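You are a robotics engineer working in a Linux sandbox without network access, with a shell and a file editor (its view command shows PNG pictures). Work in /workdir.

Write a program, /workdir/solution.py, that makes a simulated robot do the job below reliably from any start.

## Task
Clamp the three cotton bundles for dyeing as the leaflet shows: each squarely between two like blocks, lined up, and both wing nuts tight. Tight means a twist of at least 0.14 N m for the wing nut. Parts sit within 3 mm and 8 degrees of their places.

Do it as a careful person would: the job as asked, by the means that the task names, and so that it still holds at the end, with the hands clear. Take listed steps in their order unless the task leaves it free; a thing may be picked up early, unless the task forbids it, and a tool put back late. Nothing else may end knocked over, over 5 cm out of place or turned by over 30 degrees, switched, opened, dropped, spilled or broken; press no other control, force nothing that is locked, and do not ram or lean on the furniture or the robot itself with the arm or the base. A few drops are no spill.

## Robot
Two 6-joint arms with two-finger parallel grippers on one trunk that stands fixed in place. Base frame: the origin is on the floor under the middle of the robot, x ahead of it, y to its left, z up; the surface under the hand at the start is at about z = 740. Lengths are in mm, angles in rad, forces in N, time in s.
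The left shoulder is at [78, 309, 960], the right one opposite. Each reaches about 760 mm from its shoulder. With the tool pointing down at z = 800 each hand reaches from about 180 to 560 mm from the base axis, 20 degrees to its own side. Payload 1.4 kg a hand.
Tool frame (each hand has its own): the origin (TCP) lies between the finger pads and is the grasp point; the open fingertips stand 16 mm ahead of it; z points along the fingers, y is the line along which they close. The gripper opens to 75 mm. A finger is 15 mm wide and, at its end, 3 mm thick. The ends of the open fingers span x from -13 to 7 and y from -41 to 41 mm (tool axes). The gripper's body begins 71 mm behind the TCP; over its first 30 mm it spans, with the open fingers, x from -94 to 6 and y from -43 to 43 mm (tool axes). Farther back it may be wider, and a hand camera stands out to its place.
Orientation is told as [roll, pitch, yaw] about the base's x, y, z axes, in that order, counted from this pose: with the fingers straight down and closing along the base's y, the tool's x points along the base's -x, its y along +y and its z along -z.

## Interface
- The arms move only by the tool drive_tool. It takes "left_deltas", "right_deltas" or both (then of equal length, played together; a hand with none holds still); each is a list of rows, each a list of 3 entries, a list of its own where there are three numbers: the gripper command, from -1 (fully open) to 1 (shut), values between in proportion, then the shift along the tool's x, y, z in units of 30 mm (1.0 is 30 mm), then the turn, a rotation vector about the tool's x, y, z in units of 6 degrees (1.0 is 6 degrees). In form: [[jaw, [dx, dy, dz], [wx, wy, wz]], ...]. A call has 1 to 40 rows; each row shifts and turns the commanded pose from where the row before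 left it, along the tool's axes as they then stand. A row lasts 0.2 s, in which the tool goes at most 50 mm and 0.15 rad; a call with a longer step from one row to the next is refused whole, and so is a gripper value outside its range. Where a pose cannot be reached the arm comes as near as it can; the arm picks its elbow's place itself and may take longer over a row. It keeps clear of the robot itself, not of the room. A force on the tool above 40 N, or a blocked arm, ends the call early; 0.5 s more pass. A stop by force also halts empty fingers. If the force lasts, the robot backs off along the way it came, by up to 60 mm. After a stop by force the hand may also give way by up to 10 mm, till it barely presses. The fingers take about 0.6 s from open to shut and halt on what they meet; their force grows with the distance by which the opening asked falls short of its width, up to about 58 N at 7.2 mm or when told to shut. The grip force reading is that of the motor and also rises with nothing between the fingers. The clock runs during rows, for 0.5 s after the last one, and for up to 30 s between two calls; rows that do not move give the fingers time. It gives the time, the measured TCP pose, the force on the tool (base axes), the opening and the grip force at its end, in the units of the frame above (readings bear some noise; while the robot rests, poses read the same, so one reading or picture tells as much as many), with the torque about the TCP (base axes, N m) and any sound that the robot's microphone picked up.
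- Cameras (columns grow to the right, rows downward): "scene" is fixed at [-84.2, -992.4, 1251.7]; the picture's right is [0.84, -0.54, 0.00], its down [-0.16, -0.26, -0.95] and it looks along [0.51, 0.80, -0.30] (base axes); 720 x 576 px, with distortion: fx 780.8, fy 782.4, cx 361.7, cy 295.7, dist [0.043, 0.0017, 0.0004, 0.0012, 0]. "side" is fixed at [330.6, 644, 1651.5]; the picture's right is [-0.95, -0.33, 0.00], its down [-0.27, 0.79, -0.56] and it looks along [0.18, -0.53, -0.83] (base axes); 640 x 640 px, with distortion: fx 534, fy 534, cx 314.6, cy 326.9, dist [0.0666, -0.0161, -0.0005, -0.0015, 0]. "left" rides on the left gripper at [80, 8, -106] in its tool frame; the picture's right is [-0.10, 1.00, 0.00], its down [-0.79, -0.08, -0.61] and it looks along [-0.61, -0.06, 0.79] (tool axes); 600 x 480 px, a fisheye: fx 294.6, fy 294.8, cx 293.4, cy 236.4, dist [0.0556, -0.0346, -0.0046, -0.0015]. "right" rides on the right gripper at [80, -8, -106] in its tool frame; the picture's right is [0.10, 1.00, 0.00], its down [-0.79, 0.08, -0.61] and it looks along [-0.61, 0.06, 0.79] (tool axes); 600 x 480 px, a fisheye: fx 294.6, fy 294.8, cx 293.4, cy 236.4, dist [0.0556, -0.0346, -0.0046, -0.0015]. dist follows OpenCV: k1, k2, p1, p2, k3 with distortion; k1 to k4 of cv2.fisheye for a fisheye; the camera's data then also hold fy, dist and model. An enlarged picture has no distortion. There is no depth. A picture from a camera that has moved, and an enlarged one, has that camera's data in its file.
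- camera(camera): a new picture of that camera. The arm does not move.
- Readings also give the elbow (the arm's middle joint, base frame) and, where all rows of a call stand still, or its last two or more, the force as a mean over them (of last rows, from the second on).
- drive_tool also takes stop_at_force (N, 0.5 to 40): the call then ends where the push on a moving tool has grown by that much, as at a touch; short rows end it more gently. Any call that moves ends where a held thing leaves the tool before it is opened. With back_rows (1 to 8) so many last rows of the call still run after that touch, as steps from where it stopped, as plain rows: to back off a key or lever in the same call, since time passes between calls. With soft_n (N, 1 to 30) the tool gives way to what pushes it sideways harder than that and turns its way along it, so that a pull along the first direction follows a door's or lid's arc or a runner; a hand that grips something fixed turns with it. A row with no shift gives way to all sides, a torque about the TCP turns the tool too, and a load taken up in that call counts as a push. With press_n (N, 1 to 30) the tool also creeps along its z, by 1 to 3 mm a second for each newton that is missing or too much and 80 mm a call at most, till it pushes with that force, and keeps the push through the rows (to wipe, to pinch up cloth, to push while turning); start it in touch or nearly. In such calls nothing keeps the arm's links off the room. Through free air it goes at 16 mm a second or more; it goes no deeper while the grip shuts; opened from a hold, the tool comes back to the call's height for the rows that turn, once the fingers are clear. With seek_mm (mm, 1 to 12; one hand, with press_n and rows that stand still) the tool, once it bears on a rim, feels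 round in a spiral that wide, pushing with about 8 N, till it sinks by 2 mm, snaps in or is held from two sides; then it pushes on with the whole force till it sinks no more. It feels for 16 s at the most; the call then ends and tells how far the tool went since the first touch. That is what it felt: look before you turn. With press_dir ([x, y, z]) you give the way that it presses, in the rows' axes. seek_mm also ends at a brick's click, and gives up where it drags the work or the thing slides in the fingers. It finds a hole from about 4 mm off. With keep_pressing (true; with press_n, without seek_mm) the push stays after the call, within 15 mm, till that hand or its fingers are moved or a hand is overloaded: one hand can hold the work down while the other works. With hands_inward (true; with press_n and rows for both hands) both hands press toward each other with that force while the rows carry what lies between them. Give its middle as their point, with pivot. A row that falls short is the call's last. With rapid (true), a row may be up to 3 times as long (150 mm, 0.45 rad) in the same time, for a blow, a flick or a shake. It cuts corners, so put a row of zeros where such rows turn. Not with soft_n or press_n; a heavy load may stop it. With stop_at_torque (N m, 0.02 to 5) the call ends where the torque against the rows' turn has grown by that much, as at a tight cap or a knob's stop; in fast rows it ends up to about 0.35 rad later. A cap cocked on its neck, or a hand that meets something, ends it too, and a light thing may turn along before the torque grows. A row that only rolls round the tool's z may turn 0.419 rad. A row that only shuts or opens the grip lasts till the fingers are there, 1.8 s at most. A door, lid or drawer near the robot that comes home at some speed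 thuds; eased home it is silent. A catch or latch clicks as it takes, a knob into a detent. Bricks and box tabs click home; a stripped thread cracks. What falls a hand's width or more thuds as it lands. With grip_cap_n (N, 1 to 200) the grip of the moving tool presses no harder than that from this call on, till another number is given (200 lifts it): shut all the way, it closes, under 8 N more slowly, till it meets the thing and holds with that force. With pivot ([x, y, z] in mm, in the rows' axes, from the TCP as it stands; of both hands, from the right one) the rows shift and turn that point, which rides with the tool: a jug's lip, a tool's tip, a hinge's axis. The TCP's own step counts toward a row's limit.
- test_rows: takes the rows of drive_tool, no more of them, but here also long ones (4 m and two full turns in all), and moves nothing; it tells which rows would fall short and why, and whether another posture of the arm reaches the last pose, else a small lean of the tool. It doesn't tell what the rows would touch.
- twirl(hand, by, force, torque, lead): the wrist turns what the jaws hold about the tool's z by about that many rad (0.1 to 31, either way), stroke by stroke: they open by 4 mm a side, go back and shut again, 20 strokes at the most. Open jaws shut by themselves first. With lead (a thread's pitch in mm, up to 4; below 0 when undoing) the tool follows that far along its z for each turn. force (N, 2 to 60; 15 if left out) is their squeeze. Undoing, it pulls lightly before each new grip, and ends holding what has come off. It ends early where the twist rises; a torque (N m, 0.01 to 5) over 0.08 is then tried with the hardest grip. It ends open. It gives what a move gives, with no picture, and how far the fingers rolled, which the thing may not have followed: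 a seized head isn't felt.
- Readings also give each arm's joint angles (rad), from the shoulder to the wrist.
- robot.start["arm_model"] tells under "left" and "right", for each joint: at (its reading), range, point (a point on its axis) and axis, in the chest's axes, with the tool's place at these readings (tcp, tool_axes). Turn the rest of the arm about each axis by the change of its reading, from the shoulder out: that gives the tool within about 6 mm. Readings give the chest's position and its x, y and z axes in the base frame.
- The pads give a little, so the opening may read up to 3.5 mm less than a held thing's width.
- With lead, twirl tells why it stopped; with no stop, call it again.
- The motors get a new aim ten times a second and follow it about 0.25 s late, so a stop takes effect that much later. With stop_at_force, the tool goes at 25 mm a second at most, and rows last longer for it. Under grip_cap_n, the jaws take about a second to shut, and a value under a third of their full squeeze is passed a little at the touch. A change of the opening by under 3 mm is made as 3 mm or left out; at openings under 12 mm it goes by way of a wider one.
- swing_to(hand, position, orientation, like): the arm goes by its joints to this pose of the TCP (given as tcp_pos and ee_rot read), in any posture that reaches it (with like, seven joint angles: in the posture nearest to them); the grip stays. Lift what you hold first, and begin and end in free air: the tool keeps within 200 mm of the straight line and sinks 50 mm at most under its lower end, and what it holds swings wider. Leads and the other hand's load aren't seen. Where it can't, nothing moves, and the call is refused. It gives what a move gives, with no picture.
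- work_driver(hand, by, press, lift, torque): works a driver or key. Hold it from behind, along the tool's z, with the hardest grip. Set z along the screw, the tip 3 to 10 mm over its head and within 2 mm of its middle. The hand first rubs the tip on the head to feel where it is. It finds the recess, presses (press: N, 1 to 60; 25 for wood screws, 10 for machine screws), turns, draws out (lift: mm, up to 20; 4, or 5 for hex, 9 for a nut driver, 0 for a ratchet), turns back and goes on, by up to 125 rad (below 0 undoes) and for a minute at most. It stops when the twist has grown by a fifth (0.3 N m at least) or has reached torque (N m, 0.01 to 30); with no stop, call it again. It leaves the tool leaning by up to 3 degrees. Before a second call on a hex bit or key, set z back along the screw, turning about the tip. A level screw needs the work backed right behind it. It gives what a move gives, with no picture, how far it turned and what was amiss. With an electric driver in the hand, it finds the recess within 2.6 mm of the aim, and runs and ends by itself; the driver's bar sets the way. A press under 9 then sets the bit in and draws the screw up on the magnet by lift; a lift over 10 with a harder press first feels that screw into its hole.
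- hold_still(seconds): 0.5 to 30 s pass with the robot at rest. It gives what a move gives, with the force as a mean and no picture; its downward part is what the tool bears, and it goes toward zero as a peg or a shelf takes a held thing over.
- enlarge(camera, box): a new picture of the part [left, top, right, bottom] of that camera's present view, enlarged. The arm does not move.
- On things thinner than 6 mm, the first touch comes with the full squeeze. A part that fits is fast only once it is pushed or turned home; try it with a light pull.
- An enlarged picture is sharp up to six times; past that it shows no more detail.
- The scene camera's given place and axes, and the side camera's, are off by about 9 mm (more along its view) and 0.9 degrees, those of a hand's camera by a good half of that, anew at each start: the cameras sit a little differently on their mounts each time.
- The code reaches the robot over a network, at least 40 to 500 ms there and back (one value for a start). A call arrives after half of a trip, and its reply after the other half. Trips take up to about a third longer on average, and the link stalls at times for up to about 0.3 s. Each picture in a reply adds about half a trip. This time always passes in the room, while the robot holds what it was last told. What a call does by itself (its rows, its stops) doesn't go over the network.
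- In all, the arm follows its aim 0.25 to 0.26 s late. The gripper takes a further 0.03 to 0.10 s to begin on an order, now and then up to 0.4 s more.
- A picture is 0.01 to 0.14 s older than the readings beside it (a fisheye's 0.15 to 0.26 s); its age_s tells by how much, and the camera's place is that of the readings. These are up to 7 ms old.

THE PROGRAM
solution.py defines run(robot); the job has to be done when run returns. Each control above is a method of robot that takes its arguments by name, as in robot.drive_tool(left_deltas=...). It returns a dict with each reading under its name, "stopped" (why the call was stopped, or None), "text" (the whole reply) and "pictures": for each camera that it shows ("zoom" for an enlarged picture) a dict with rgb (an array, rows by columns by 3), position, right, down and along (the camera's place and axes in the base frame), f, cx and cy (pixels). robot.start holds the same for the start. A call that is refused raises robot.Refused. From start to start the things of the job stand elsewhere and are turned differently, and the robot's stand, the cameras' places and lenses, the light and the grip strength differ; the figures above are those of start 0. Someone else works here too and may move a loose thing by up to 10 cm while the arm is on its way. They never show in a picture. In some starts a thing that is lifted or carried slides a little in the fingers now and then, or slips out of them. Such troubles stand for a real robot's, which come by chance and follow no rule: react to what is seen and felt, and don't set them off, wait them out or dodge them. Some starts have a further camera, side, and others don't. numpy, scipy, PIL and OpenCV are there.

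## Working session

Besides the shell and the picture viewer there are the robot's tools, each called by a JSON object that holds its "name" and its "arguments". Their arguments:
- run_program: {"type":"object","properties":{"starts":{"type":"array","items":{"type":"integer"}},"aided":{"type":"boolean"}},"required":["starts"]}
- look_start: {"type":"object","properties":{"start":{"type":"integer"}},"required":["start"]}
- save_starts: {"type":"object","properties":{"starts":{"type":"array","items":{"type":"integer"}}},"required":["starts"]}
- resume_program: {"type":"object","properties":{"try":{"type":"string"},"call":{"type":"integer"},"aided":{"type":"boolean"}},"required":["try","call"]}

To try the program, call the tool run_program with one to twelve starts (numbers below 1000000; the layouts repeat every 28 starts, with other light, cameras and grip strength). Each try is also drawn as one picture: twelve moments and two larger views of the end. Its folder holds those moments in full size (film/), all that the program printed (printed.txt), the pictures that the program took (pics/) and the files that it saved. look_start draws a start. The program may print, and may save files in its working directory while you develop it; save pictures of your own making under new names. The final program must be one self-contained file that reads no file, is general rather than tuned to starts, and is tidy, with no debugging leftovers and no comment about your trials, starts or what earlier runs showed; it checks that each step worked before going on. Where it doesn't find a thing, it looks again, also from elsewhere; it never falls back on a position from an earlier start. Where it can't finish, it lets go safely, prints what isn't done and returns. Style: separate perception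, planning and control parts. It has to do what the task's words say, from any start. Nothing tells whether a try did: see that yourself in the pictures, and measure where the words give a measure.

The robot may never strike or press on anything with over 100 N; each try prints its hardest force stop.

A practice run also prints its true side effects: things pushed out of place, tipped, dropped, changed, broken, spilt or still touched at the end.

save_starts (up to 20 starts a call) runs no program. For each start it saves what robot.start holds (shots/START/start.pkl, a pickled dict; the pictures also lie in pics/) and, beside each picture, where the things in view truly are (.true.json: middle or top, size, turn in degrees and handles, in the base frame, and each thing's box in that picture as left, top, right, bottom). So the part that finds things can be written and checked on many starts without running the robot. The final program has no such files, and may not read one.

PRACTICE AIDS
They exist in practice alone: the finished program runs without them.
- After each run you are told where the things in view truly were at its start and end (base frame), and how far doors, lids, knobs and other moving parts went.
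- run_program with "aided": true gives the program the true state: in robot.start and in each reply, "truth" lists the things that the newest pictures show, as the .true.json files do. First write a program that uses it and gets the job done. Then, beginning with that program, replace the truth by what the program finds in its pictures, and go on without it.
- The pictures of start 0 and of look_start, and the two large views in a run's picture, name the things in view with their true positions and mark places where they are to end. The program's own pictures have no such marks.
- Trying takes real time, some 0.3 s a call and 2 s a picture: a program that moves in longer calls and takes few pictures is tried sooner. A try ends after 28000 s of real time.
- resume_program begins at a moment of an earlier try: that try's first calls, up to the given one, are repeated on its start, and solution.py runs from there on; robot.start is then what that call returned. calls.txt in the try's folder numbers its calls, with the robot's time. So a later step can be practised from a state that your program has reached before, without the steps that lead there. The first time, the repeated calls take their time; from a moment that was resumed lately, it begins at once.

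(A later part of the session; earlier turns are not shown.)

{"name": "run_program", "arguments": {"starts": [349,350,351,352,353,354,355,356,357,359,361,363], "aided": true}}

```text
start 349: the program ran to its end; ended at 1691 s after 851 calls; force stops 0; side effects: none; picture: runs/092_start349/film.png
truly, at the start (base frame, mm): dye clamp base middle [375.0, 284.0, 784.0], turned -44.0 degrees; round resist block middle [272.0, 473.0, 748.0], turned -65.0 degrees; round resist block middle [503.0, 486.0, 748.0], turned -96.0 degrees; folded cotton bundle middle [485.0, 108.0, 750.0], turned -81.0 degrees; square resist block middle [252.0, 574.0, 748.0], turned -6.0 degrees; square resist block middle [459.0, 661.0, 748.0], turned 91.0 degrees; folded cotton bundle middle [519.0, -19.0, 750.0], turned -88.0 degrees; triangle resist block middle [266.0, 639.0, 748.0], turned -74.0 degrees; triangle resist block middle [418.0, 520.0, 748.0], turned -104.0 degrees; folded cotton bundle middle [342.0, -165.0, 750.0], turned -61.0 degrees; clamp bar middle [572.0, 227.0, 746.0], turned -92.0 degrees; wing nut middle [331.0, 40.0, 750.0], turned 57.0 degrees; wing nut middle [392.0, -4.0, 750.0], turned -91.0 degrees
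truly, at the end (base frame, mm): dye clamp base middle [393.0, 292.0, 784.0], turned -58.0 degrees; round resist block middle [352.0, 357.0, 760.0], turned -175.0 degrees; round resist block middle [352.0, 356.0, 796.0], turned -34.0 degrees; folded cotton bundle middle [351.0, 357.0, 778.0], turned -148.0 degrees; square resist block middle [393.0, 293.0, 760.0], turned -58.0 degrees; square resist block middle [393.0, 293.0, 796.0], turned 121.0 degrees; folded cotton bundle middle [434.0, 228.0, 778.0], turned -148.0 degrees; triangle resist block middle [430.0, 220.0, 760.0], turned -178.0 degrees; triangle resist block middle [431.0, 221.0, 796.0], turned -178.0 degrees; folded cotton bundle middle [392.0, 293.0, 778.0], turned 32.0 degrees; clamp bar middle [392.0, 293.0, 810.0], turned 122.0 degrees; wing nut middle [324.0, 403.0, 826.0], turned 73.0 degrees; wing nut middle [462.0, 182.0, 826.0], turned -61.0 degrees; centre medallion middle [355.0, -565.0, 744.0], turned -90.0 degrees; red fabric petal middle [301.0, -665.0, 746.0], turned -88.0 degrees; blue fabric petal middle [406.0, -666.0, 746.0], turned -79.0 degrees
The three bundles are clamped and both wing nuts are tight.
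ro(-1 -0|-0) sq(-1 1|0) tr(-1 0|0) bu(-1 -1|0) bu(-1 -0|0) bu(0 1|0) ro(-0 -1|0) sq(-1 1|-1) tr(-1 2|0) ba(-1 -0|0) nu(-1 0|826) nu(-0 0|826)
calls 851 sim 1690.3 cpu 290 missing []

start 350: the program ran to its end; ended at 1508 s after 776 calls; force stops 0; side effects: dc bar is still touched; picture: runs/092_start350/film.png
truly, at the start (base frame, mm): dye clamp base middle [484.0, 130.0, 784.0], turned -89.0 degrees; round resist block middle [378.0, 336.0, 748.0], turned -125.0 degrees; round resist block middle [561.0, 388.0, 748.0], turned -130.0 degrees; folded cotton bundle middle [385.0, -4.0, 750.0], turned -141.0 degrees; square resist block middle [354.0, 459.0, 748.0], turned -100.0 degrees; square resist block middle [462.0, 441.0, 748.0], turned 115.0 degrees; folded cotton bundle middle [484.0, -184.0, 750.0], turned 21.0 degrees; triangle resist block middle [350.0, 542.0, 748.0], turned -82.0 degrees; triangle resist block middle [459.0, 345.0, 748.0], turned -80.0 degrees; folded cotton bundle middle [478.0, -306.0, 750.0], turned -68.0 degrees; clamp bar middle [599.0, -47.0, 746.0], turned 86.0 degrees; wing nut middle [393.0, -134.0, 750.0], turned 46.0 degrees; wing nut middle [307.0, -91.0, 750.0], turned 179.0 degrees
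truly, at the end (base frame, mm): dye clamp base middle [437.0, 127.0, 784.0], turned -105.0 degrees; round resist block middle [456.0, 200.0, 760.0], turned 147.0 degrees; round resist block middle [455.0, 200.0, 796.0], turned -151.0 degrees; folded cotton bundle middle [456.0, 200.0, 778.0], turned -15.0 degrees; square resist block middle [437.0, 127.0, 796.0], turned -106.0 degrees; square resist block middle [437.0, 127.0, 760.0], turned 75.0 degrees; folded cotton bundle middle [419.0, 53.0, 778.0], turned 75.0 degrees; triangle resist block middle [410.0, 50.0, 760.0], turned 135.0 degrees; triangle resist block middle [420.0, 53.0, 796.0], turned -105.0 degrees; folded cotton bundle middle [437.0, 126.0, 778.0], turned 75.0 degrees; clamp bar middle [304.0, 421.0, 927.0], turned -156.0 degrees; wing nut middle [393.0, -134.0, 750.0], turned 46.0 degrees; wing nut middle [307.0, -91.0, 750.0], turned 179.0 degrees; centre medallion middle [405.0, -715.0, 744.0], turned -90.0 degrees
Not done: the arm did not get there; the bar is not in place; the wing nut by the round blocks is not in place; the wing nut by the triangle blocks is not in place; the wing nut by the round blocks is not tight; the wing nut by the triangle blocks is not tight.
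ro(1 -1|0) sq(0 0|0) tr(-0 1|0) bu(1 -1|0) bu(1 0|0) bu(0 2|0) ro(1 -2|0) sq(0 0|-1) tr(-0 0|0)
calls 776 sim 1507.7 cpu 275 missing []

start 351: the program ran to its end; ended at 1603 s after 824 calls; force stops 0; side effects: none; picture: runs/092_start351/film.png
truly, at the start (base frame, mm): dye clamp base middle [446.0, 133.0, 784.0], turned 117.0 degrees; round resist block middle [376.0, 352.0, 748.0], turned -67.0 degrees; round resist block middle [567.0, 442.0, 748.0], turned -89.0 degrees; folded cotton bundle middle [447.0, -89.0, 750.0], turned -59.0 degrees; square resist block middle [415.0, 442.0, 748.0], turned -48.0 degrees; square resist block middle [515.0, 527.0, 748.0], turned 23.0 degrees; folded cotton bundle middle [614.0, -205.0, 750.0], turned -75.0 degrees; triangle resist block middle [409.0, 531.0, 748.0], turned -59.0 degrees; triangle resist block middle [526.0, 370.0, 748.0], turned -87.0 degrees; folded cotton bundle middle [473.0, -318.0, 750.0], turned 84.0 degrees; clamp bar middle [592.0, 117.0, 746.0], turned -87.0 degrees; wing nut middle [423.0, -185.0, 750.0], turned -158.0 degrees; wing nut middle [310.0, -124.0, 750.0], turned -171.0 degrees
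truly, at the end (base frame, mm): dye clamp base middle [400.0, 150.0, 784.0], turned 99.0 degrees; round resist block middle [412.0, 74.0, 796.0], turned -122.0 degrees; round resist block middle [412.0, 75.0, 760.0], turned 173.0 degrees; folded cotton bundle middle [412.0, 74.0, 778.0], turned 9.0 degrees; square resist block middle [400.0, 149.0, 796.0], turned -81.0 degrees; square resist block middle [400.0, 149.0, 760.0], turned 9.0 degrees; folded cotton bundle middle [388.0, 226.0, 778.0], turned 9.0 degrees; triangle resist block middle [397.0, 221.0, 760.0], turned -141.0 degrees; triangle resist block middle [396.0, 221.0, 796.0], turned -141.0 degrees; folded cotton bundle middle [401.0, 149.0, 778.0], turned -171.0 degrees; clamp bar middle [401.0, 150.0, 810.0], turned -81.0 degrees; wing nut middle [380.0, 278.0, 826.0], turned -61.0 degrees; wing nut middle [420.0, 21.0, 826.0], turned -43.0 degrees; centre medallion middle [405.0, -715.0, 744.0], turned -90.0 degrees; red fabric petal middle [351.0, -815.0, 746.0], turned -88.0 degrees
The three bundles are clamped and both wing nuts are tight.
ro(0 -0|-0) sq(-1 0|0) tr(0 -1|-0) bu(-1 0|0) bu(-1 -1|0) bu(1 -0|0) ro(-1 0|0) sq(-1 0|0) tr(0 -0|-0) ba(-0 -1|0) nu(-1 0|826) nu(-0 -0|826)
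calls 824 sim 1602.2 cpu 275 missing []

start 352: the program ran to its end; ended at 1373 s after 743 calls; force stops 0; side effects: none; picture: runs/092_start352/film.png
truly, at the start (base frame, mm): dye clamp base middle [407.0, 151.0, 784.0], turned -75.0 degrees; round resist block middle [296.0, 253.0, 748.0], turned -99.0 degrees; round resist block middle [460.0, 444.0, 748.0], turned -107.0 degrees; folded cotton bundle middle [468.0, -59.0, 750.0], turned -38.0 degrees; square resist block middle [310.0, 347.0, 748.0], turned -100.0 degrees; square resist block middle [432.0, 558.0, 748.0], turned -124.0 degrees; folded cotton bundle middle [394.0, -169.0, 750.0], turned -118.0 degrees; triangle resist block middle [349.0, 481.0, 748.0], turned -73.0 degrees; triangle resist block middle [385.0, 371.0, 748.0], turned 3.0 degrees; folded cotton bundle middle [370.0, -302.0, 750.0], turned -113.0 degrees; clamp bar middle [575.0, 74.0, 746.0], turned 103.0 degrees; wing nut middle [318.0, -29.0, 750.0], turned -179.0 degrees; wing nut middle [307.0, -160.0, 750.0], turned -45.0 degrees
truly, at the end (base frame, mm): dye clamp base middle [401.0, 156.0, 784.0], turned -80.0 degrees; round resist block middle [387.0, 231.0, 796.0], turned -80.0 degrees; round resist block middle [388.0, 230.0, 760.0], turned 175.0 degrees; folded cotton bundle middle [387.0, 230.0, 778.0], turned -80.0 degrees; square resist block middle [401.0, 156.0, 796.0], turned -170.0 degrees; square resist block middle [401.0, 155.0, 760.0], turned -170.0 degrees; folded cotton bundle middle [400.0, 156.0, 778.0], turned -80.0 degrees; triangle resist block middle [408.0, 76.0, 796.0], turned 160.0 degrees; triangle resist block middle [417.0, 81.0, 760.0], turned -80.0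 degrees; folded cotton bundle middle [414.0, 80.0, 778.0], turned 10.0 degrees; clamp bar middle [401.0, 156.0, 810.0], turned 100.0 degrees; wing nut middle [378.0, 284.0, 826.0], turned -13.0 degrees; wing nut middle [423.0, 28.0, 826.0], turned 14.0 degrees; centre medallion middle [355.0, -715.0, 744.0], turned -90.0 degrees; red fabric petal middle [301.0, -815.0, 746.0], turned -88.0 degrees
The three bundles are clamped and both wing nuts are tight.
ro(1 0|0) sq(1 -0|-0) tr(1 0|0) bu(1 -1|0) bu(-0 -1|0) bu(1 -0|0) ro(-0 -1|0) sq(0 0|-0) tr(-1 0|-0) ba(0 0|0) nu(-0 -0|826) nu(-0 -1|826)
calls 743 sim 1373.2 cpu 250 missing []

start 353: the program ran to its end; ended at 1718 s after 782 calls; force stops 0; side effects: none; picture: runs/092_start353/film.png
truly, at the start (base frame, mm): dye clamp base middle [477.0, 258.0, 784.0], turned 129.0 degrees; round resist block middle [378.0, 462.0, 748.0], turned -80.0 degrees; round resist block middle [590.0, 552.0, 748.0], turned -119.0 degrees; folded cotton bundle middle [574.0, 12.0, 750.0], turned 7.0 degrees; square resist block middle [491.0, 569.0, 748.0], turned -90.0 degrees; square resist block middle [625.0, 613.0, 748.0], turned 81.0 degrees; folded cotton bundle middle [606.0, -117.0, 750.0], turned -83.0 degrees; triangle resist block middle [387.0, 660.0, 748.0], turned -54.0 degrees; triangle resist block middle [508.0, 457.0, 748.0], turned -74.0 degrees; folded cotton bundle middle [504.0, -215.0, 750.0], turned -67.0 degrees; clamp bar middle [664.0, 343.0, 746.0], turned -94.0 degrees; wing nut middle [400.0, 61.0, 750.0], turned -155.0 degrees; wing nut middle [343.0, -76.0, 750.0], turned -69.0 degrees
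truly, at the end (base frame, mm): dye clamp base middle [436.0, 226.0, 784.0], turned 104.0 degrees; round resist block middle [455.0, 153.0, 760.0], turned 173.0 degrees; round resist block middle [454.0, 153.0, 796.0], turned -155.0 degrees; folded cotton bundle middle [417.0, 300.0, 778.0], turned -76.0 degrees; square resist block middle [436.0, 226.0, 760.0], turned -76.0 degrees; square resist block middle [436.0, 225.0, 796.0], turned 103.0 degrees; folded cotton bundle middle [437.0, 225.0, 778.0], turned -76.0 degrees; triangle resist block middle [426.0, 296.0, 796.0], turned -136.0 degrees; triangle resist block middle [426.0, 296.0, 760.0], turned -136.0 degrees; folded cotton bundle middle [455.0, 153.0, 778.0], turned -166.0 degrees; clamp bar middle [437.0, 227.0, 810.0], turned 104.0 degrees; wing nut middle [404.0, 353.0, 826.0], turned -23.0 degrees; wing nut middle [467.0, 100.0, 826.0], turned -30.0 degrees; centre medallion middle [455.0, -615.0, 744.0], turned -90.0 degrees; red fabric petal middle [401.0, -715.0, 746.0], turned -88.0 degrees; purple fabric petal middle [401.0, -801.0, 746.0], turned -82.0 degrees
The three bundles are clamped and both wing nuts are tight.
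ro(1 -1|-0) sq(0 0|0) tr(-0 -0|-0) bu(1 -1|0) bu(-1 -1|0) bu(0 1|0) ro(1 0|0) sq(-1 0|-1) tr(-0 -0|-0) ba(1 -1|0) nu(0 0|826) nu(1 0|826)
calls 782 sim 1717.4 cpu 265 missing []

start 354: the program ran to its end; ended at 1568 s after 839 calls; force stops 0; side effects: none; picture: runs/092_start354/film.png
truly, at the start (base frame, mm): dye clamp base middle [512.0, 139.0, 784.0], turned -71.0 degrees; round resist block middle [419.0, 327.0, 748.0], turned -88.0 degrees; round resist block middle [493.0, 372.0, 748.0], turned -147.0 degrees; folded cotton bundle middle [577.0, -90.0, 750.0], turned -164.0 degrees; square resist block middle [418.0, 420.0, 748.0], turned -54.0 degrees; square resist block middle [525.0, 453.0, 748.0], turned -18.0 degrees; folded cotton bundle middle [572.0, -182.0, 750.0], turned 84.0 degrees; triangle resist block middle [473.0, 573.0, 748.0], turned -51.0 degrees; triangle resist block middle [563.0, 373.0, 748.0], turned -76.0 degrees; folded cotton bundle middle [508.0, -279.0, 750.0], turned -99.0 degrees; clamp bar middle [638.0, 291.0, 746.0], turned 87.0 degrees; wing nut middle [484.0, -88.0, 750.0], turned -130.0 degrees; wing nut middle [432.0, -200.0, 750.0], turned -77.0 degrees
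truly, at the end (base frame, mm): dye clamp base middle [449.0, 174.0, 784.0], turned -92.0 degrees; round resist block middle [451.0, 250.0, 796.0], turned -129.0 degrees; round resist block middle [452.0, 250.0, 760.0], turned 138.0 degrees; folded cotton bundle middle [447.0, 98.0, 778.0], turned 179.0 degrees; square resist block middle [450.0, 173.0, 760.0], turned -92.0 degrees; square resist block middle [448.0, 174.0, 796.0], turned -1.0 degrees; folded cotton bundle middle [449.0, 174.0, 778.0], turned -92.0 degrees; triangle resist block middle [440.0, 93.0, 760.0], turned 148.0 degrees; triangle resist block middle [440.0, 104.0, 796.0], turned 28.0 degrees; folded cotton bundle middle [451.0, 251.0, 778.0], turned -2.0 degrees; clamp bar middle [450.0, 174.0, 810.0], turned -92.0 degrees; wing nut middle [454.0, 304.0, 826.0], turned -80.0 degrees; wing nut middle [445.0, 44.0, 826.0], turned -60.0 degrees; centre medallion middle [505.0, -715.0, 744.0], turned -90.0 degrees
The three bundles are clamped and both wing nuts are tight.
ro(-0 0|0) sq(1 1|0) tr(-0 1|0) bu(-1 -1|0) bu(0 0|0) bu(0 1|1) ro(-0 -1|0) sq(0 -1|1) tr(-0 1|0) ba(-0 1|0) nu(-0 0|826) nu(0 1|826)
calls 839 sim 1567.8 cpu 295 missing []

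start 355: the program ran to its end; ended at 1747 s after 798 calls; force stops 0; side effects: none; picture: runs/092_start355/film.png
truly, at the start (base frame, mm): dye clamp base middle [456.0, 139.0, 784.0], turned 54.0 degrees; round resist block middle [375.0, 326.0, 748.0], turned -115.0 degrees; round resist block middle [537.0, 459.0, 748.0], turned -126.0 degrees; folded cotton bundle middle [539.0, -82.0, 750.0], turned -112.0 degrees; square resist block middle [348.0, 395.0, 748.0], turned -99.0 degrees; square resist block middle [582.0, 529.0, 748.0], turned -134.0 degrees; folded cotton bundle middle [546.0, -184.0, 750.0], turned -70.0 degrees; triangle resist block middle [339.0, 492.0, 748.0], turned -72.0 degrees; triangle resist block middle [526.0, 370.0, 748.0], turned -94.0 degrees; folded cotton bundle middle [508.0, -317.0, 750.0], turned -85.0 degrees; clamp bar middle [639.0, -1.0, 746.0], turned 98.0 degrees; wing nut middle [374.0, -138.0, 750.0], turned -110.0 degrees; wing nut middle [454.0, -123.0, 750.0], turned 173.0 degrees
truly, at the end (base frame, mm): dye clamp base middle [452.0, 138.0, 784.0], turned 49.0 degrees; round resist block middle [403.0, 80.0, 796.0], turned -158.0 degrees; round resist block middle [403.0, 81.0, 760.0], turned -119.0 degrees; folded cotton bundle middle [502.0, 196.0, 778.0], turned -41.0 degrees; square resist block middle [453.0, 138.0, 760.0], turned -131.0 degrees; square resist block middle [453.0, 138.0, 796.0], turned 139.0 degrees; folded cotton bundle middle [403.0, 80.0, 778.0], turned -41.0 degrees; triangle resist block middle [511.0, 194.0, 760.0], turned -71.0 degrees; triangle resist block middle [511.0, 196.0, 796.0], turned -71.0 degrees; folded cotton bundle middle [452.0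, 138.0, 778.0], turned 49.0 degrees; clamp bar middle [453.0, 139.0, 810.0], turned 49.0 degrees; wing nut middle [367.0, 40.0, 826.0], turned -39.0 degrees; wing nut middle [537.0, 237.0, 826.0], turned 85.0 degrees; centre medallion middle [405.0, -715.0, 744.0], turned -90.0 degrees; red fabric petal middle [351.0, -815.0, 746.0], turned -88.0 degrees
The three bundles are clamped and both wing nuts are tight.
ro(1 -0|-0) sq(1 -1|0) tr(-0 -1|-0) bu(0 -1|0) bu(0 0|-0) bu(1 0|0) ro(0 -1|-0) sq(1 -1|0) tr(1 1|-0) ba(1 -0|0) nu(0 -0|826) nu(0 1|826)
calls 798 sim 1745.9 cpu 285 missing []

start 356: the program ran to its end; ended at 1405 s after 636 calls; force stops 0; side effects: none; picture: runs/092_start356/film.png
truly, at the start (base frame, mm): dye clamp base middle [416.0, 49.0, 784.0], turned -60.0 degrees; round resist block middle [355.0, 260.0, 748.0], turned -62.0 degrees; round resist block middle [559.0, 358.0, 748.0], turned -84.0 degrees; folded cotton bundle middle [441.0, -152.0, 750.0], turned -115.0 degrees; square resist block middle [425.0, 399.0, 748.0], turned -54.0 degrees; square resist block middle [579.0, 472.0, 748.0], turned -87.0 degrees; folded cotton bundle middle [525.0, -172.0, 750.0], turned -66.0 degrees; triangle resist block middle [335.0, 482.0, 748.0], turned -21.0 degrees; triangle resist block middle [558.0, 256.0, 748.0], turned -71.0 degrees; folded cotton bundle middle [515.0, -341.0, 750.0], turned -101.0 degrees; clamp bar middle [611.0, 56.0, 746.0], turned -76.0 degrees; wing nut middle [348.0, -160.0, 750.0], turned -108.0 degrees; wing nut middle [371.0, -295.0, 750.0], turned -61.0 degrees
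truly, at the end (base frame, mm): dye clamp base middle [322.0, 49.0, 784.0], turned -98.0 degrees; round resist block middle [332.0, 125.0, 760.0], turned -126.0 degrees; round resist block middle [332.0, 125.0, 796.0], turned -118.0 degrees; folded cotton bundle middle [312.0, -26.0, 778.0], turned -98.0 degrees; square resist block middle [322.0, 49.0, 796.0], turned -98.0 degrees; square resist block middle [322.0, 50.0, 760.0], turned -98.0 degrees; folded cotton bundle middle [322.0, 49.0, 778.0], turned -8.0 degrees; triangle resist block middle [313.0, -26.0, 796.0], turned -98.0 degrees; triangle resist block middle [304.0, -30.0, 760.0], turned 142.0 degrees; folded cotton bundle middle [332.0, 124.0, 778.0], turned -8.0 degrees; clamp bar middle [322.0, 50.0, 810.0], turned -98.0 degrees; wing nut middle [304.0, -80.0, 826.0], turned -68.0 degrees; wing nut middle [340.0, 178.0, 826.0], turned -51.0 degrees; centre medallion middle [405.0, -765.0, 744.0], turned -90.0 degrees
The three bundles are clamped and both wing nuts are tight.
ro(-1 -1|-0) sq(-1 -0|0) tr(-1 0|-0) bu(0 -1|0) bu(0 -0|0) bu(-0 1|0) ro(-1 -1|-0) sq(0 -0|0) tr(-0 -1|0) ba(-1 -0|0) nu(-0 -0|826) nu(0 0|826)
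calls 636 sim 1404.7 cpu 222 missing []

start 357: the program ran to its end; ended at 1506 s after 839 calls; force stops 0; side effects: none; picture: runs/092_start357/film.png
truly, at the start (base frame, mm): dye clamp base middle [363.0, 205.0, 784.0], turned -81.0 degrees; round resist block middle [304.0, 409.0, 748.0], turned 117.0 degrees; round resist block middle [406.0, 547.0, 748.0], turned -23.0 degrees; folded cotton bundle middle [386.0, 5.0, 750.0], turned -101.0 degrees; square resist block middle [272.0, 519.0, 748.0], turned 111.0 degrees; square resist block middle [514.0, 560.0, 748.0], turned -133.0 degrees; folded cotton bundle middle [418.0, -101.0, 750.0], turned -79.0 degrees; triangle resist block middle [456.0, 649.0, 748.0], turned -36.0 degrees; triangle resist block middle [421.0, 445.0, 748.0], turned -55.0 degrees; folded cotton bundle middle [533.0, -161.0, 750.0], turned -105.0 degrees; clamp bar middle [524.0, 73.0, 746.0], turned 90.0 degrees; wing nut middle [277.0, -48.0, 750.0], turned -101.0 degrees; wing nut middle [341.0, -73.0, 750.0], turned -63.0 degrees
truly, at the end (base frame, mm): dye clamp base middle [364.0, 208.0, 784.0], turned -84.0 degrees; round resist block middle [355.0, 283.0, 796.0], turned 27.0 degrees; round resist block middle [356.0, 283.0, 760.0], turned -131.0 degrees; folded cotton bundle middle [356.0, 283.0, 778.0], turned -84.0 degrees; square resist block middle [364.0, 206.0, 796.0], turned 96.0 degrees; square resist block middle [364.0, 207.0, 760.0], turned -174.0 degrees; folded cotton bundle middle [364.0, 207.0, 778.0], turned 6.0 degrees; triangle resist block middle [364.0, 127.0, 760.0], turned 156.0 degrees; triangle resist block middle [374.0, 132.0, 796.0], turned -84.0 degrees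; folded cotton bundle middle [371.0, 132.0, 778.0], turned 6.0 degrees; clamp bar middle [364.0, 207.0, 810.0], turned 96.0 degrees; wing nut middle [377.0, 78.0, 826.0], turned -143.0 degrees; wing nut middle [351.0, 337.0, 826.0], turned -166.0 degrees; centre medallion middle [355.0, -615.0, 744.0], turned -90.0 degrees; red fabric petal middle [301.0, -715.0, 746.0], turned -88.0 degrees; blue fabric petal middle [406.0, -716.0, 746.0], turned -79.0 degrees
The three bundles are clamped and both wing nuts are tight.
ro(1 -0|0) sq(1 -0|0) tr(-1 -1|-0) bu(1 -0|0) bu(1 -0|0) bu(0 -1|0) ro(0 -1|-0) sq(2 -0|0) tr(1 -0|0) ba(1 -0|0) nu(0 1|826) nu(1 -1|826)
calls 839 sim 1505.5 cpu 276 missing []

start 359: the program ran to its end; ended at 1900 s after 955 calls; force stops 0; side effects: none; picture: runs/092_start359/film.png
truly, at the start (base frame, mm): dye clamp base middle [480.0, 111.0, 784.0], turned 179.0 degrees; round resist block middle [304.0, 324.0, 748.0], turned -33.0 degrees; round resist block middle [566.0, 400.0, 748.0], turned -125.0 degrees; folded cotton bundle middle [583.0, -3.0, 750.0], turned -129.0 degrees; square resist block middle [411.0, 363.0, 748.0], turned -106.0 degrees; square resist block middle [486.0, 553.0, 748.0], turned 14.0 degrees; folded cotton bundle middle [478.0, -151.0, 750.0], turned -74.0 degrees; triangle resist block middle [486.0, 640.0, 748.0], turned -178.0 degrees; triangle resist block middle [477.0, 328.0, 748.0], turned -80.0 degrees; folded cotton bundle middle [501.0, -225.0, 750.0], turned -88.0 degrees; clamp bar middle [474.0, 227.0, 746.0], turned 6.0 degrees; wing nut middle [484.0, -78.0, 750.0], turned 45.0 degrees; wing nut middle [307.0, -72.0, 750.0], turned -62.0 degrees
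truly, at the end (base frame, mm): dye clamp base middle [405.0, 30.0, 784.0], turned -137.0 degrees; round resist block middle [460.0, 82.0, 760.0], turned -2.0 degrees; round resist block middle [459.0, 82.0, 796.0], turned -177.0 degrees; folded cotton bundle middle [350.0, -22.0, 778.0], turned 133.0 degrees; square resist block middle [404.0, 29.0, 796.0], turned -137.0 degrees; square resist block middle [405.0, 29.0, 760.0], turned -47.0 degrees; folded cotton bundle middle [405.0, 29.0, 778.0], turned -46.0 degrees; triangle resist block middle [341.0, -22.0, 796.0], turned 103.0 degrees; triangle resist block middle [352.0, -24.0, 760.0], turned -137.0 degrees; folded cotton bundle middle [461.0, 82.0, 778.0], turned -136.0 degrees; clamp bar middle [406.0, 30.0, 810.0], turned -137.0 degrees; wing nut middle [310.0, -59.0, 826.0], turned 129.0 degrees; wing nut middle [499.0, 119.0, 826.0], turned -39.0 degrees; centre medallion middle [405.0, -665.0, 744.0], turned -90.0 degrees; red fabric petal middle [351.0, -765.0, 746.0], turned -88.0 degrees; blue fabric petal middle [456.0, -766.0, 746.0], turned -79.0 degrees
The three bundles are clamped and both wing nuts are tight.
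ro(0 -1|-0) sq(1 1|0) tr(-0 1|0) bu(-0 0|1) bu(1 1|1) bu(-0 1|0) ro(1 -1|-0) sq(1 0|0) tr(1 2|0) ba(-1 1|0) nu(1 -1|826) nu(0 0|826)
calls 955 sim 1899.4 cpu 352 missing []

start 361: the program ran to its end; ended at 1765 s after 846 calls; force stops 0; side effects: none; picture: runs/092_start361/film.png
truly, at the start (base frame, mm): dye clamp base middle [517.0, 87.0, 784.0], turned -79.0 degrees; round resist block middle [412.0, 212.0, 748.0], turned -105.0 degrees; round resist block middle [446.0, 316.0, 748.0], turned -87.0 degrees; folded cotton bundle middle [614.0, -128.0, 750.0], turned -133.0 degrees; square resist block middle [502.0, 389.0, 748.0], turned -83.0 degrees; square resist block middle [683.0, 500.0, 748.0], turned -127.0 degrees; folded cotton bundle middle [569.0, -223.0, 750.0], turned -75.0 degrees; triangle resist block middle [506.0, 469.0, 748.0], turned -66.0 degrees; triangle resist block middle [536.0, 313.0, 748.0], turned -67.0 degrees; folded cotton bundle middle [677.0, -254.0, 750.0], turned -52.0 degrees; clamp bar middle [650.0, 165.0, 746.0], turned -90.0 degrees; wing nut middle [436.0, -149.0, 750.0], turned -103.0 degrees; wing nut middle [393.0, -262.0, 750.0], turned -52.0 degrees
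truly, at the end (base frame, mm): dye clamp base middle [438.0, 139.0, 784.0], turned -102.0 degrees; round resist block middle [453.0, 213.0, 796.0], turned -85.0 degrees; folded cotton bundle middle [438.0, 139.0, 778.0], turned -12.0 degrees; square resist block middle [438.0, 139.0, 760.0], turned -101.0 degrees; square resist block middle [437.0, 139.0, 796.0], turned 169.0 degrees; folded cotton bundle middle [453.0, 214.0, 778.0], turned -12.0 degrees; triangle resist block middle [425.0, 64.0, 760.0], turned -102.0 degrees; triangle resist block middle [425.0, 64.0, 796.0], turned -102.0 degrees; folded cotton bundle middle [422.0, 65.0, 778.0], turned -11.0 degrees; clamp bar middle [439.0, 140.0, 810.0], turned -102.0 degrees; wing nut middle [412.0, 12.0, 826.0], turned 34.0 degrees; wing nut middle [464.0, 267.0, 826.0], turned -88.0 degrees; centre medallion middle [505.0, -765.0, 744.0], turned -90.0 degrees
The three bundles are clamped and both wing nuts are tight.
ro(-1 0|0) sq(-0 0|1) tr(0 1|0) bu(-0 -1|0) bu(-0 0|0) bu(-0 -0|1) ro(0 -1|-0) sq(0 -1|1) tr(0 1|0) ba(-1 1|0) nu(-1 -1|826) nu(-0 1|826)
calls 846 sim 1764.8 cpu 271 missing []

start 363: the program ran to its end; ended at 1800 s after 843 calls; force stops 0; side effects: none; picture: runs/092_start363/film.png
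truly, at the start (base frame, mm): dye clamp base middle [517.0, 119.0, 784.0], turned 80.0 degrees; round resist block middle [357.0, 270.0, 748.0], turned 110.0 degrees; round resist block middle [533.0, 382.0, 748.0], turned 160.0 degrees; folded cotton bundle middle [392.0, -19.0, 750.0], turned -106.0 degrees; square resist block middle [394.0, 379.0, 748.0], turned -71.0 degrees; square resist block middle [496.0, 519.0, 748.0], turned -134.0 degrees; folded cotton bundle middle [556.0, -98.0, 750.0], turned -160.0 degrees; triangle resist block middle [384.0, 503.0, 748.0], turned -36.0 degrees; triangle resist block middle [460.0, 361.0, 748.0], turned -86.0 degrees; folded cotton bundle middle [525.0, -279.0, 750.0], turned -86.0 degrees; clamp bar middle [638.0, -119.0, 746.0], turned -90.0 degrees; wing nut middle [465.0, -94.0, 750.0], turned -130.0 degrees; wing nut middle [330.0, -207.0, 750.0], turned -65.0 degrees
truly, at the end (base frame, mm): dye clamp base middle [475.0, 135.0, 784.0], turned 60.0 degrees; round resist block middle [437.0, 69.0, 796.0], turned 83.0 degrees; round resist block middle [437.0, 69.0, 760.0], turned -175.0 degrees; folded cotton bundle middle [437.0, 69.0, 778.0], turned -120.0 degrees; square resist block middle [475.0, 134.0, 760.0], turned -121.0 degrees; square resist block middle [475.0, 135.0, 796.0], turned 151.0 degrees; folded cotton bundle middle [514.0, 200.0, 778.0], turned -120.0 degrees; triangle resist block middle [522.0, 202.0, 796.0], turned -60.0 degrees; triangle resist block middle [523.0, 200.0, 760.0], turned -60.0 degrees; folded cotton bundle middle [475.0, 134.0, 778.0], turned -30.0 degrees; clamp bar middle [476.0, 134.0, 810.0], turned -120.0 degrees; wing nut middle [541.0, 247.0, 826.0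], turned -90.0 degrees; wing nut middle [410.0, 23.0, 826.0], turned 3.0 degrees; centre medallion middle [405.0, -765.0, 744.0], turned -90.0 degrees
The three bundles are clamped and both wing nuts are tight.
ro(-0 -0|0) sq(-1 -0|-1) tr(-1 -2|0) bu(-0 -0|0) bu(-1 -0|0) bu(-0 -1|0) ro(-0 -0|0) sq(0 0|1) tr(0 -0|0) ba(-0 -1|0) nu(1 0|826) nu(-0 -1|826)
calls 843 sim 1799.0 cpu 298 missing []
```

```bash
cd /workdir; cp solution_091.py solution.py; L=runs/092_start350/log.txt; grep -n -E "TROUBLE|CHECKPOINT|^\[[0-9]+ [0-9]+s\] > " $L | sed -n '/bar/,$p' | cut -c1-170 | head -90
```

```text
901:[379 668s] > supply bar 
902:[379 668s] > bring bar9  
903:[379 668s] TROUBLE in bring no way to move the bar
904:[379 668s] TROUBLE in supply no way to move the bar
905:[379 668s] TROUBLE in fill no way to move the bar
906:[379 668s] > recover
907:[379 668s] CHECKPOINT fill 
908:[379 668s] > supply bar 
909:[379 668s] > bring bar9  
910:[379 668s] TROUBLE in bring no way to move the bar
911:[379 668s] TROUBLE in supply no way to move the bar
912:[379 668s] TROUBLE in fill no way to move the bar
913:[379 668s] > recover
914:[379 668s] CHECKPOINT fill 
915:[379 668s] > supply bar 
916:[379 668s] > bring bar9  
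917:[379 668s] TROUBLE in bring no way to move the bar
918:[379 668s] TROUBLE in supply no way to move the bar
919:[379 668s] TROUBLE in fill no way to move the bar
920:[379 668s] > recover
921:[379 668s] CHECKPOINT fill 
922:[379 668s] > supply bar 
923:[379 668s] > bring bar9  
924:[379 668s] TROUBLE in bring no way to move the bar
925:[379 668s] TROUBLE in supply no way to move the bar
926:[379 668s] TROUBLE in fill no way to move the bar
927:[379 668s] > recover
947:[385 686s] CHECKPOINT fill 
948:[385 686s] > supply bar 
949:[385 686s] > bring bar9  
950:[385 686s] CHECKPOINT draw_in bar9  
957:[391 724s] TROUBLE in draw_in the arm is too short for that
958:[391 724s] TROUBLE in bring the arm is too short for that
959:[391 724s] TROUBLE in supply the arm is too short for that
960:[391 724s] TROUBLE in fill the arm is too short for that
961:[391 724s] > recover
963:[392 726s] CHECKPOINT fill 
964:[392 726s] > supply bar 
965:[392 726s] > bring bar9  
966:[392 726s] CHECKPOINT draw_in bar9  
976:[400 759s] CHECKPOINT fill 
977:[400 759s] > supply bar 
978:[400 759s] > take bar9 left
995:[410 789s] > fit_bar bar9 bar
1306:[580 1117s] TROUBLE in fit_bar the bar does not go over the studs
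1307:[580 1117s] TROUBLE in supply the bar does not go over the studs
1308:[580 1117s] TROUBLE in fill the bar does not go over the studs
1309:[580 1117s] > recover
1310:[580 1117s] > set_down bar9 
1321:[588 1130s] CHECKPOINT fill 
1322:[588 1130s] > supply bar 
1323:[588 1130s] > take bar9 left
1340:[598 1155s] > fit_bar bar9 bar
1640:[762 1479s] TROUBLE in fit_bar the bar does not go over the studs
1641:[762 1479s] TROUBLE in supply the bar does not go over the studs
1642:[762 1479s] TROUBLE in fill the bar does not go over the studs
1643:[762 1479s] > recover
1644:[762 1479s] > set_down bar9 
1646:[763 1482s] TROUBLE in set_down the arm did not get there
1647:[763 1482s] TROUBLE in recover the arm did not get there
1648:[763 1482s] > recover
1649:[763 1482s] > set_down bar9 
1651:[764 1483s] TROUBLE in set_down the arm did not get there
1652:[764 1483s] TROUBLE in recover the arm did not get there
1653:[764 1483s] > recover
1654:[764 1483s] > set_down bar9 
1656:[765 1484s] TROUBLE in set_down the arm did not get there
1657:[765 1484s] TROUBLE in recover the arm did not get there
1658:[765 1484s] > recover
1659:[765 1484s] > set_down bar9 
1661:[766 1485s] TROUBLE in set_down the arm did not get there
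1662:[766 1485s] TROUBLE in recover the arm did not get there
1663:[766 1485s] > recover
1664:[766 1485s] > set_down bar9 
1666:[767 1486s] TROUBLE in set_down the arm did not get there
1667:[767 1486s] TROUBLE in recover the arm did not get there
1668:[767 1486s] > recover
1669:[767 1486s] > set_down bar9 
1671:[768 1487s] TROUBLE in set_down the arm did not get there
1672:[768 1487s] TROUBLE in recover the arm did not get there
1673:[768 1487s] > recover
1674:[768 1487s] > set_down bar9 
1676:[769 1488s] TROUBLE in set_down the arm did not get there
1677:[769 1488s] TROUBLE in recover the arm did not get there
1678:[769 1488s] > recover
1679:[769 1488s] > set_down bar9 
1681:[770 1490s] TROUBLE in set_down the arm did not get there
1682:[770 1490s] TROUBLE in recover the arm did not get there
1683:[770 1490s] > set_down bar9 
1685:[771 1491s] TROUBLE in set_down the arm did not get there
```

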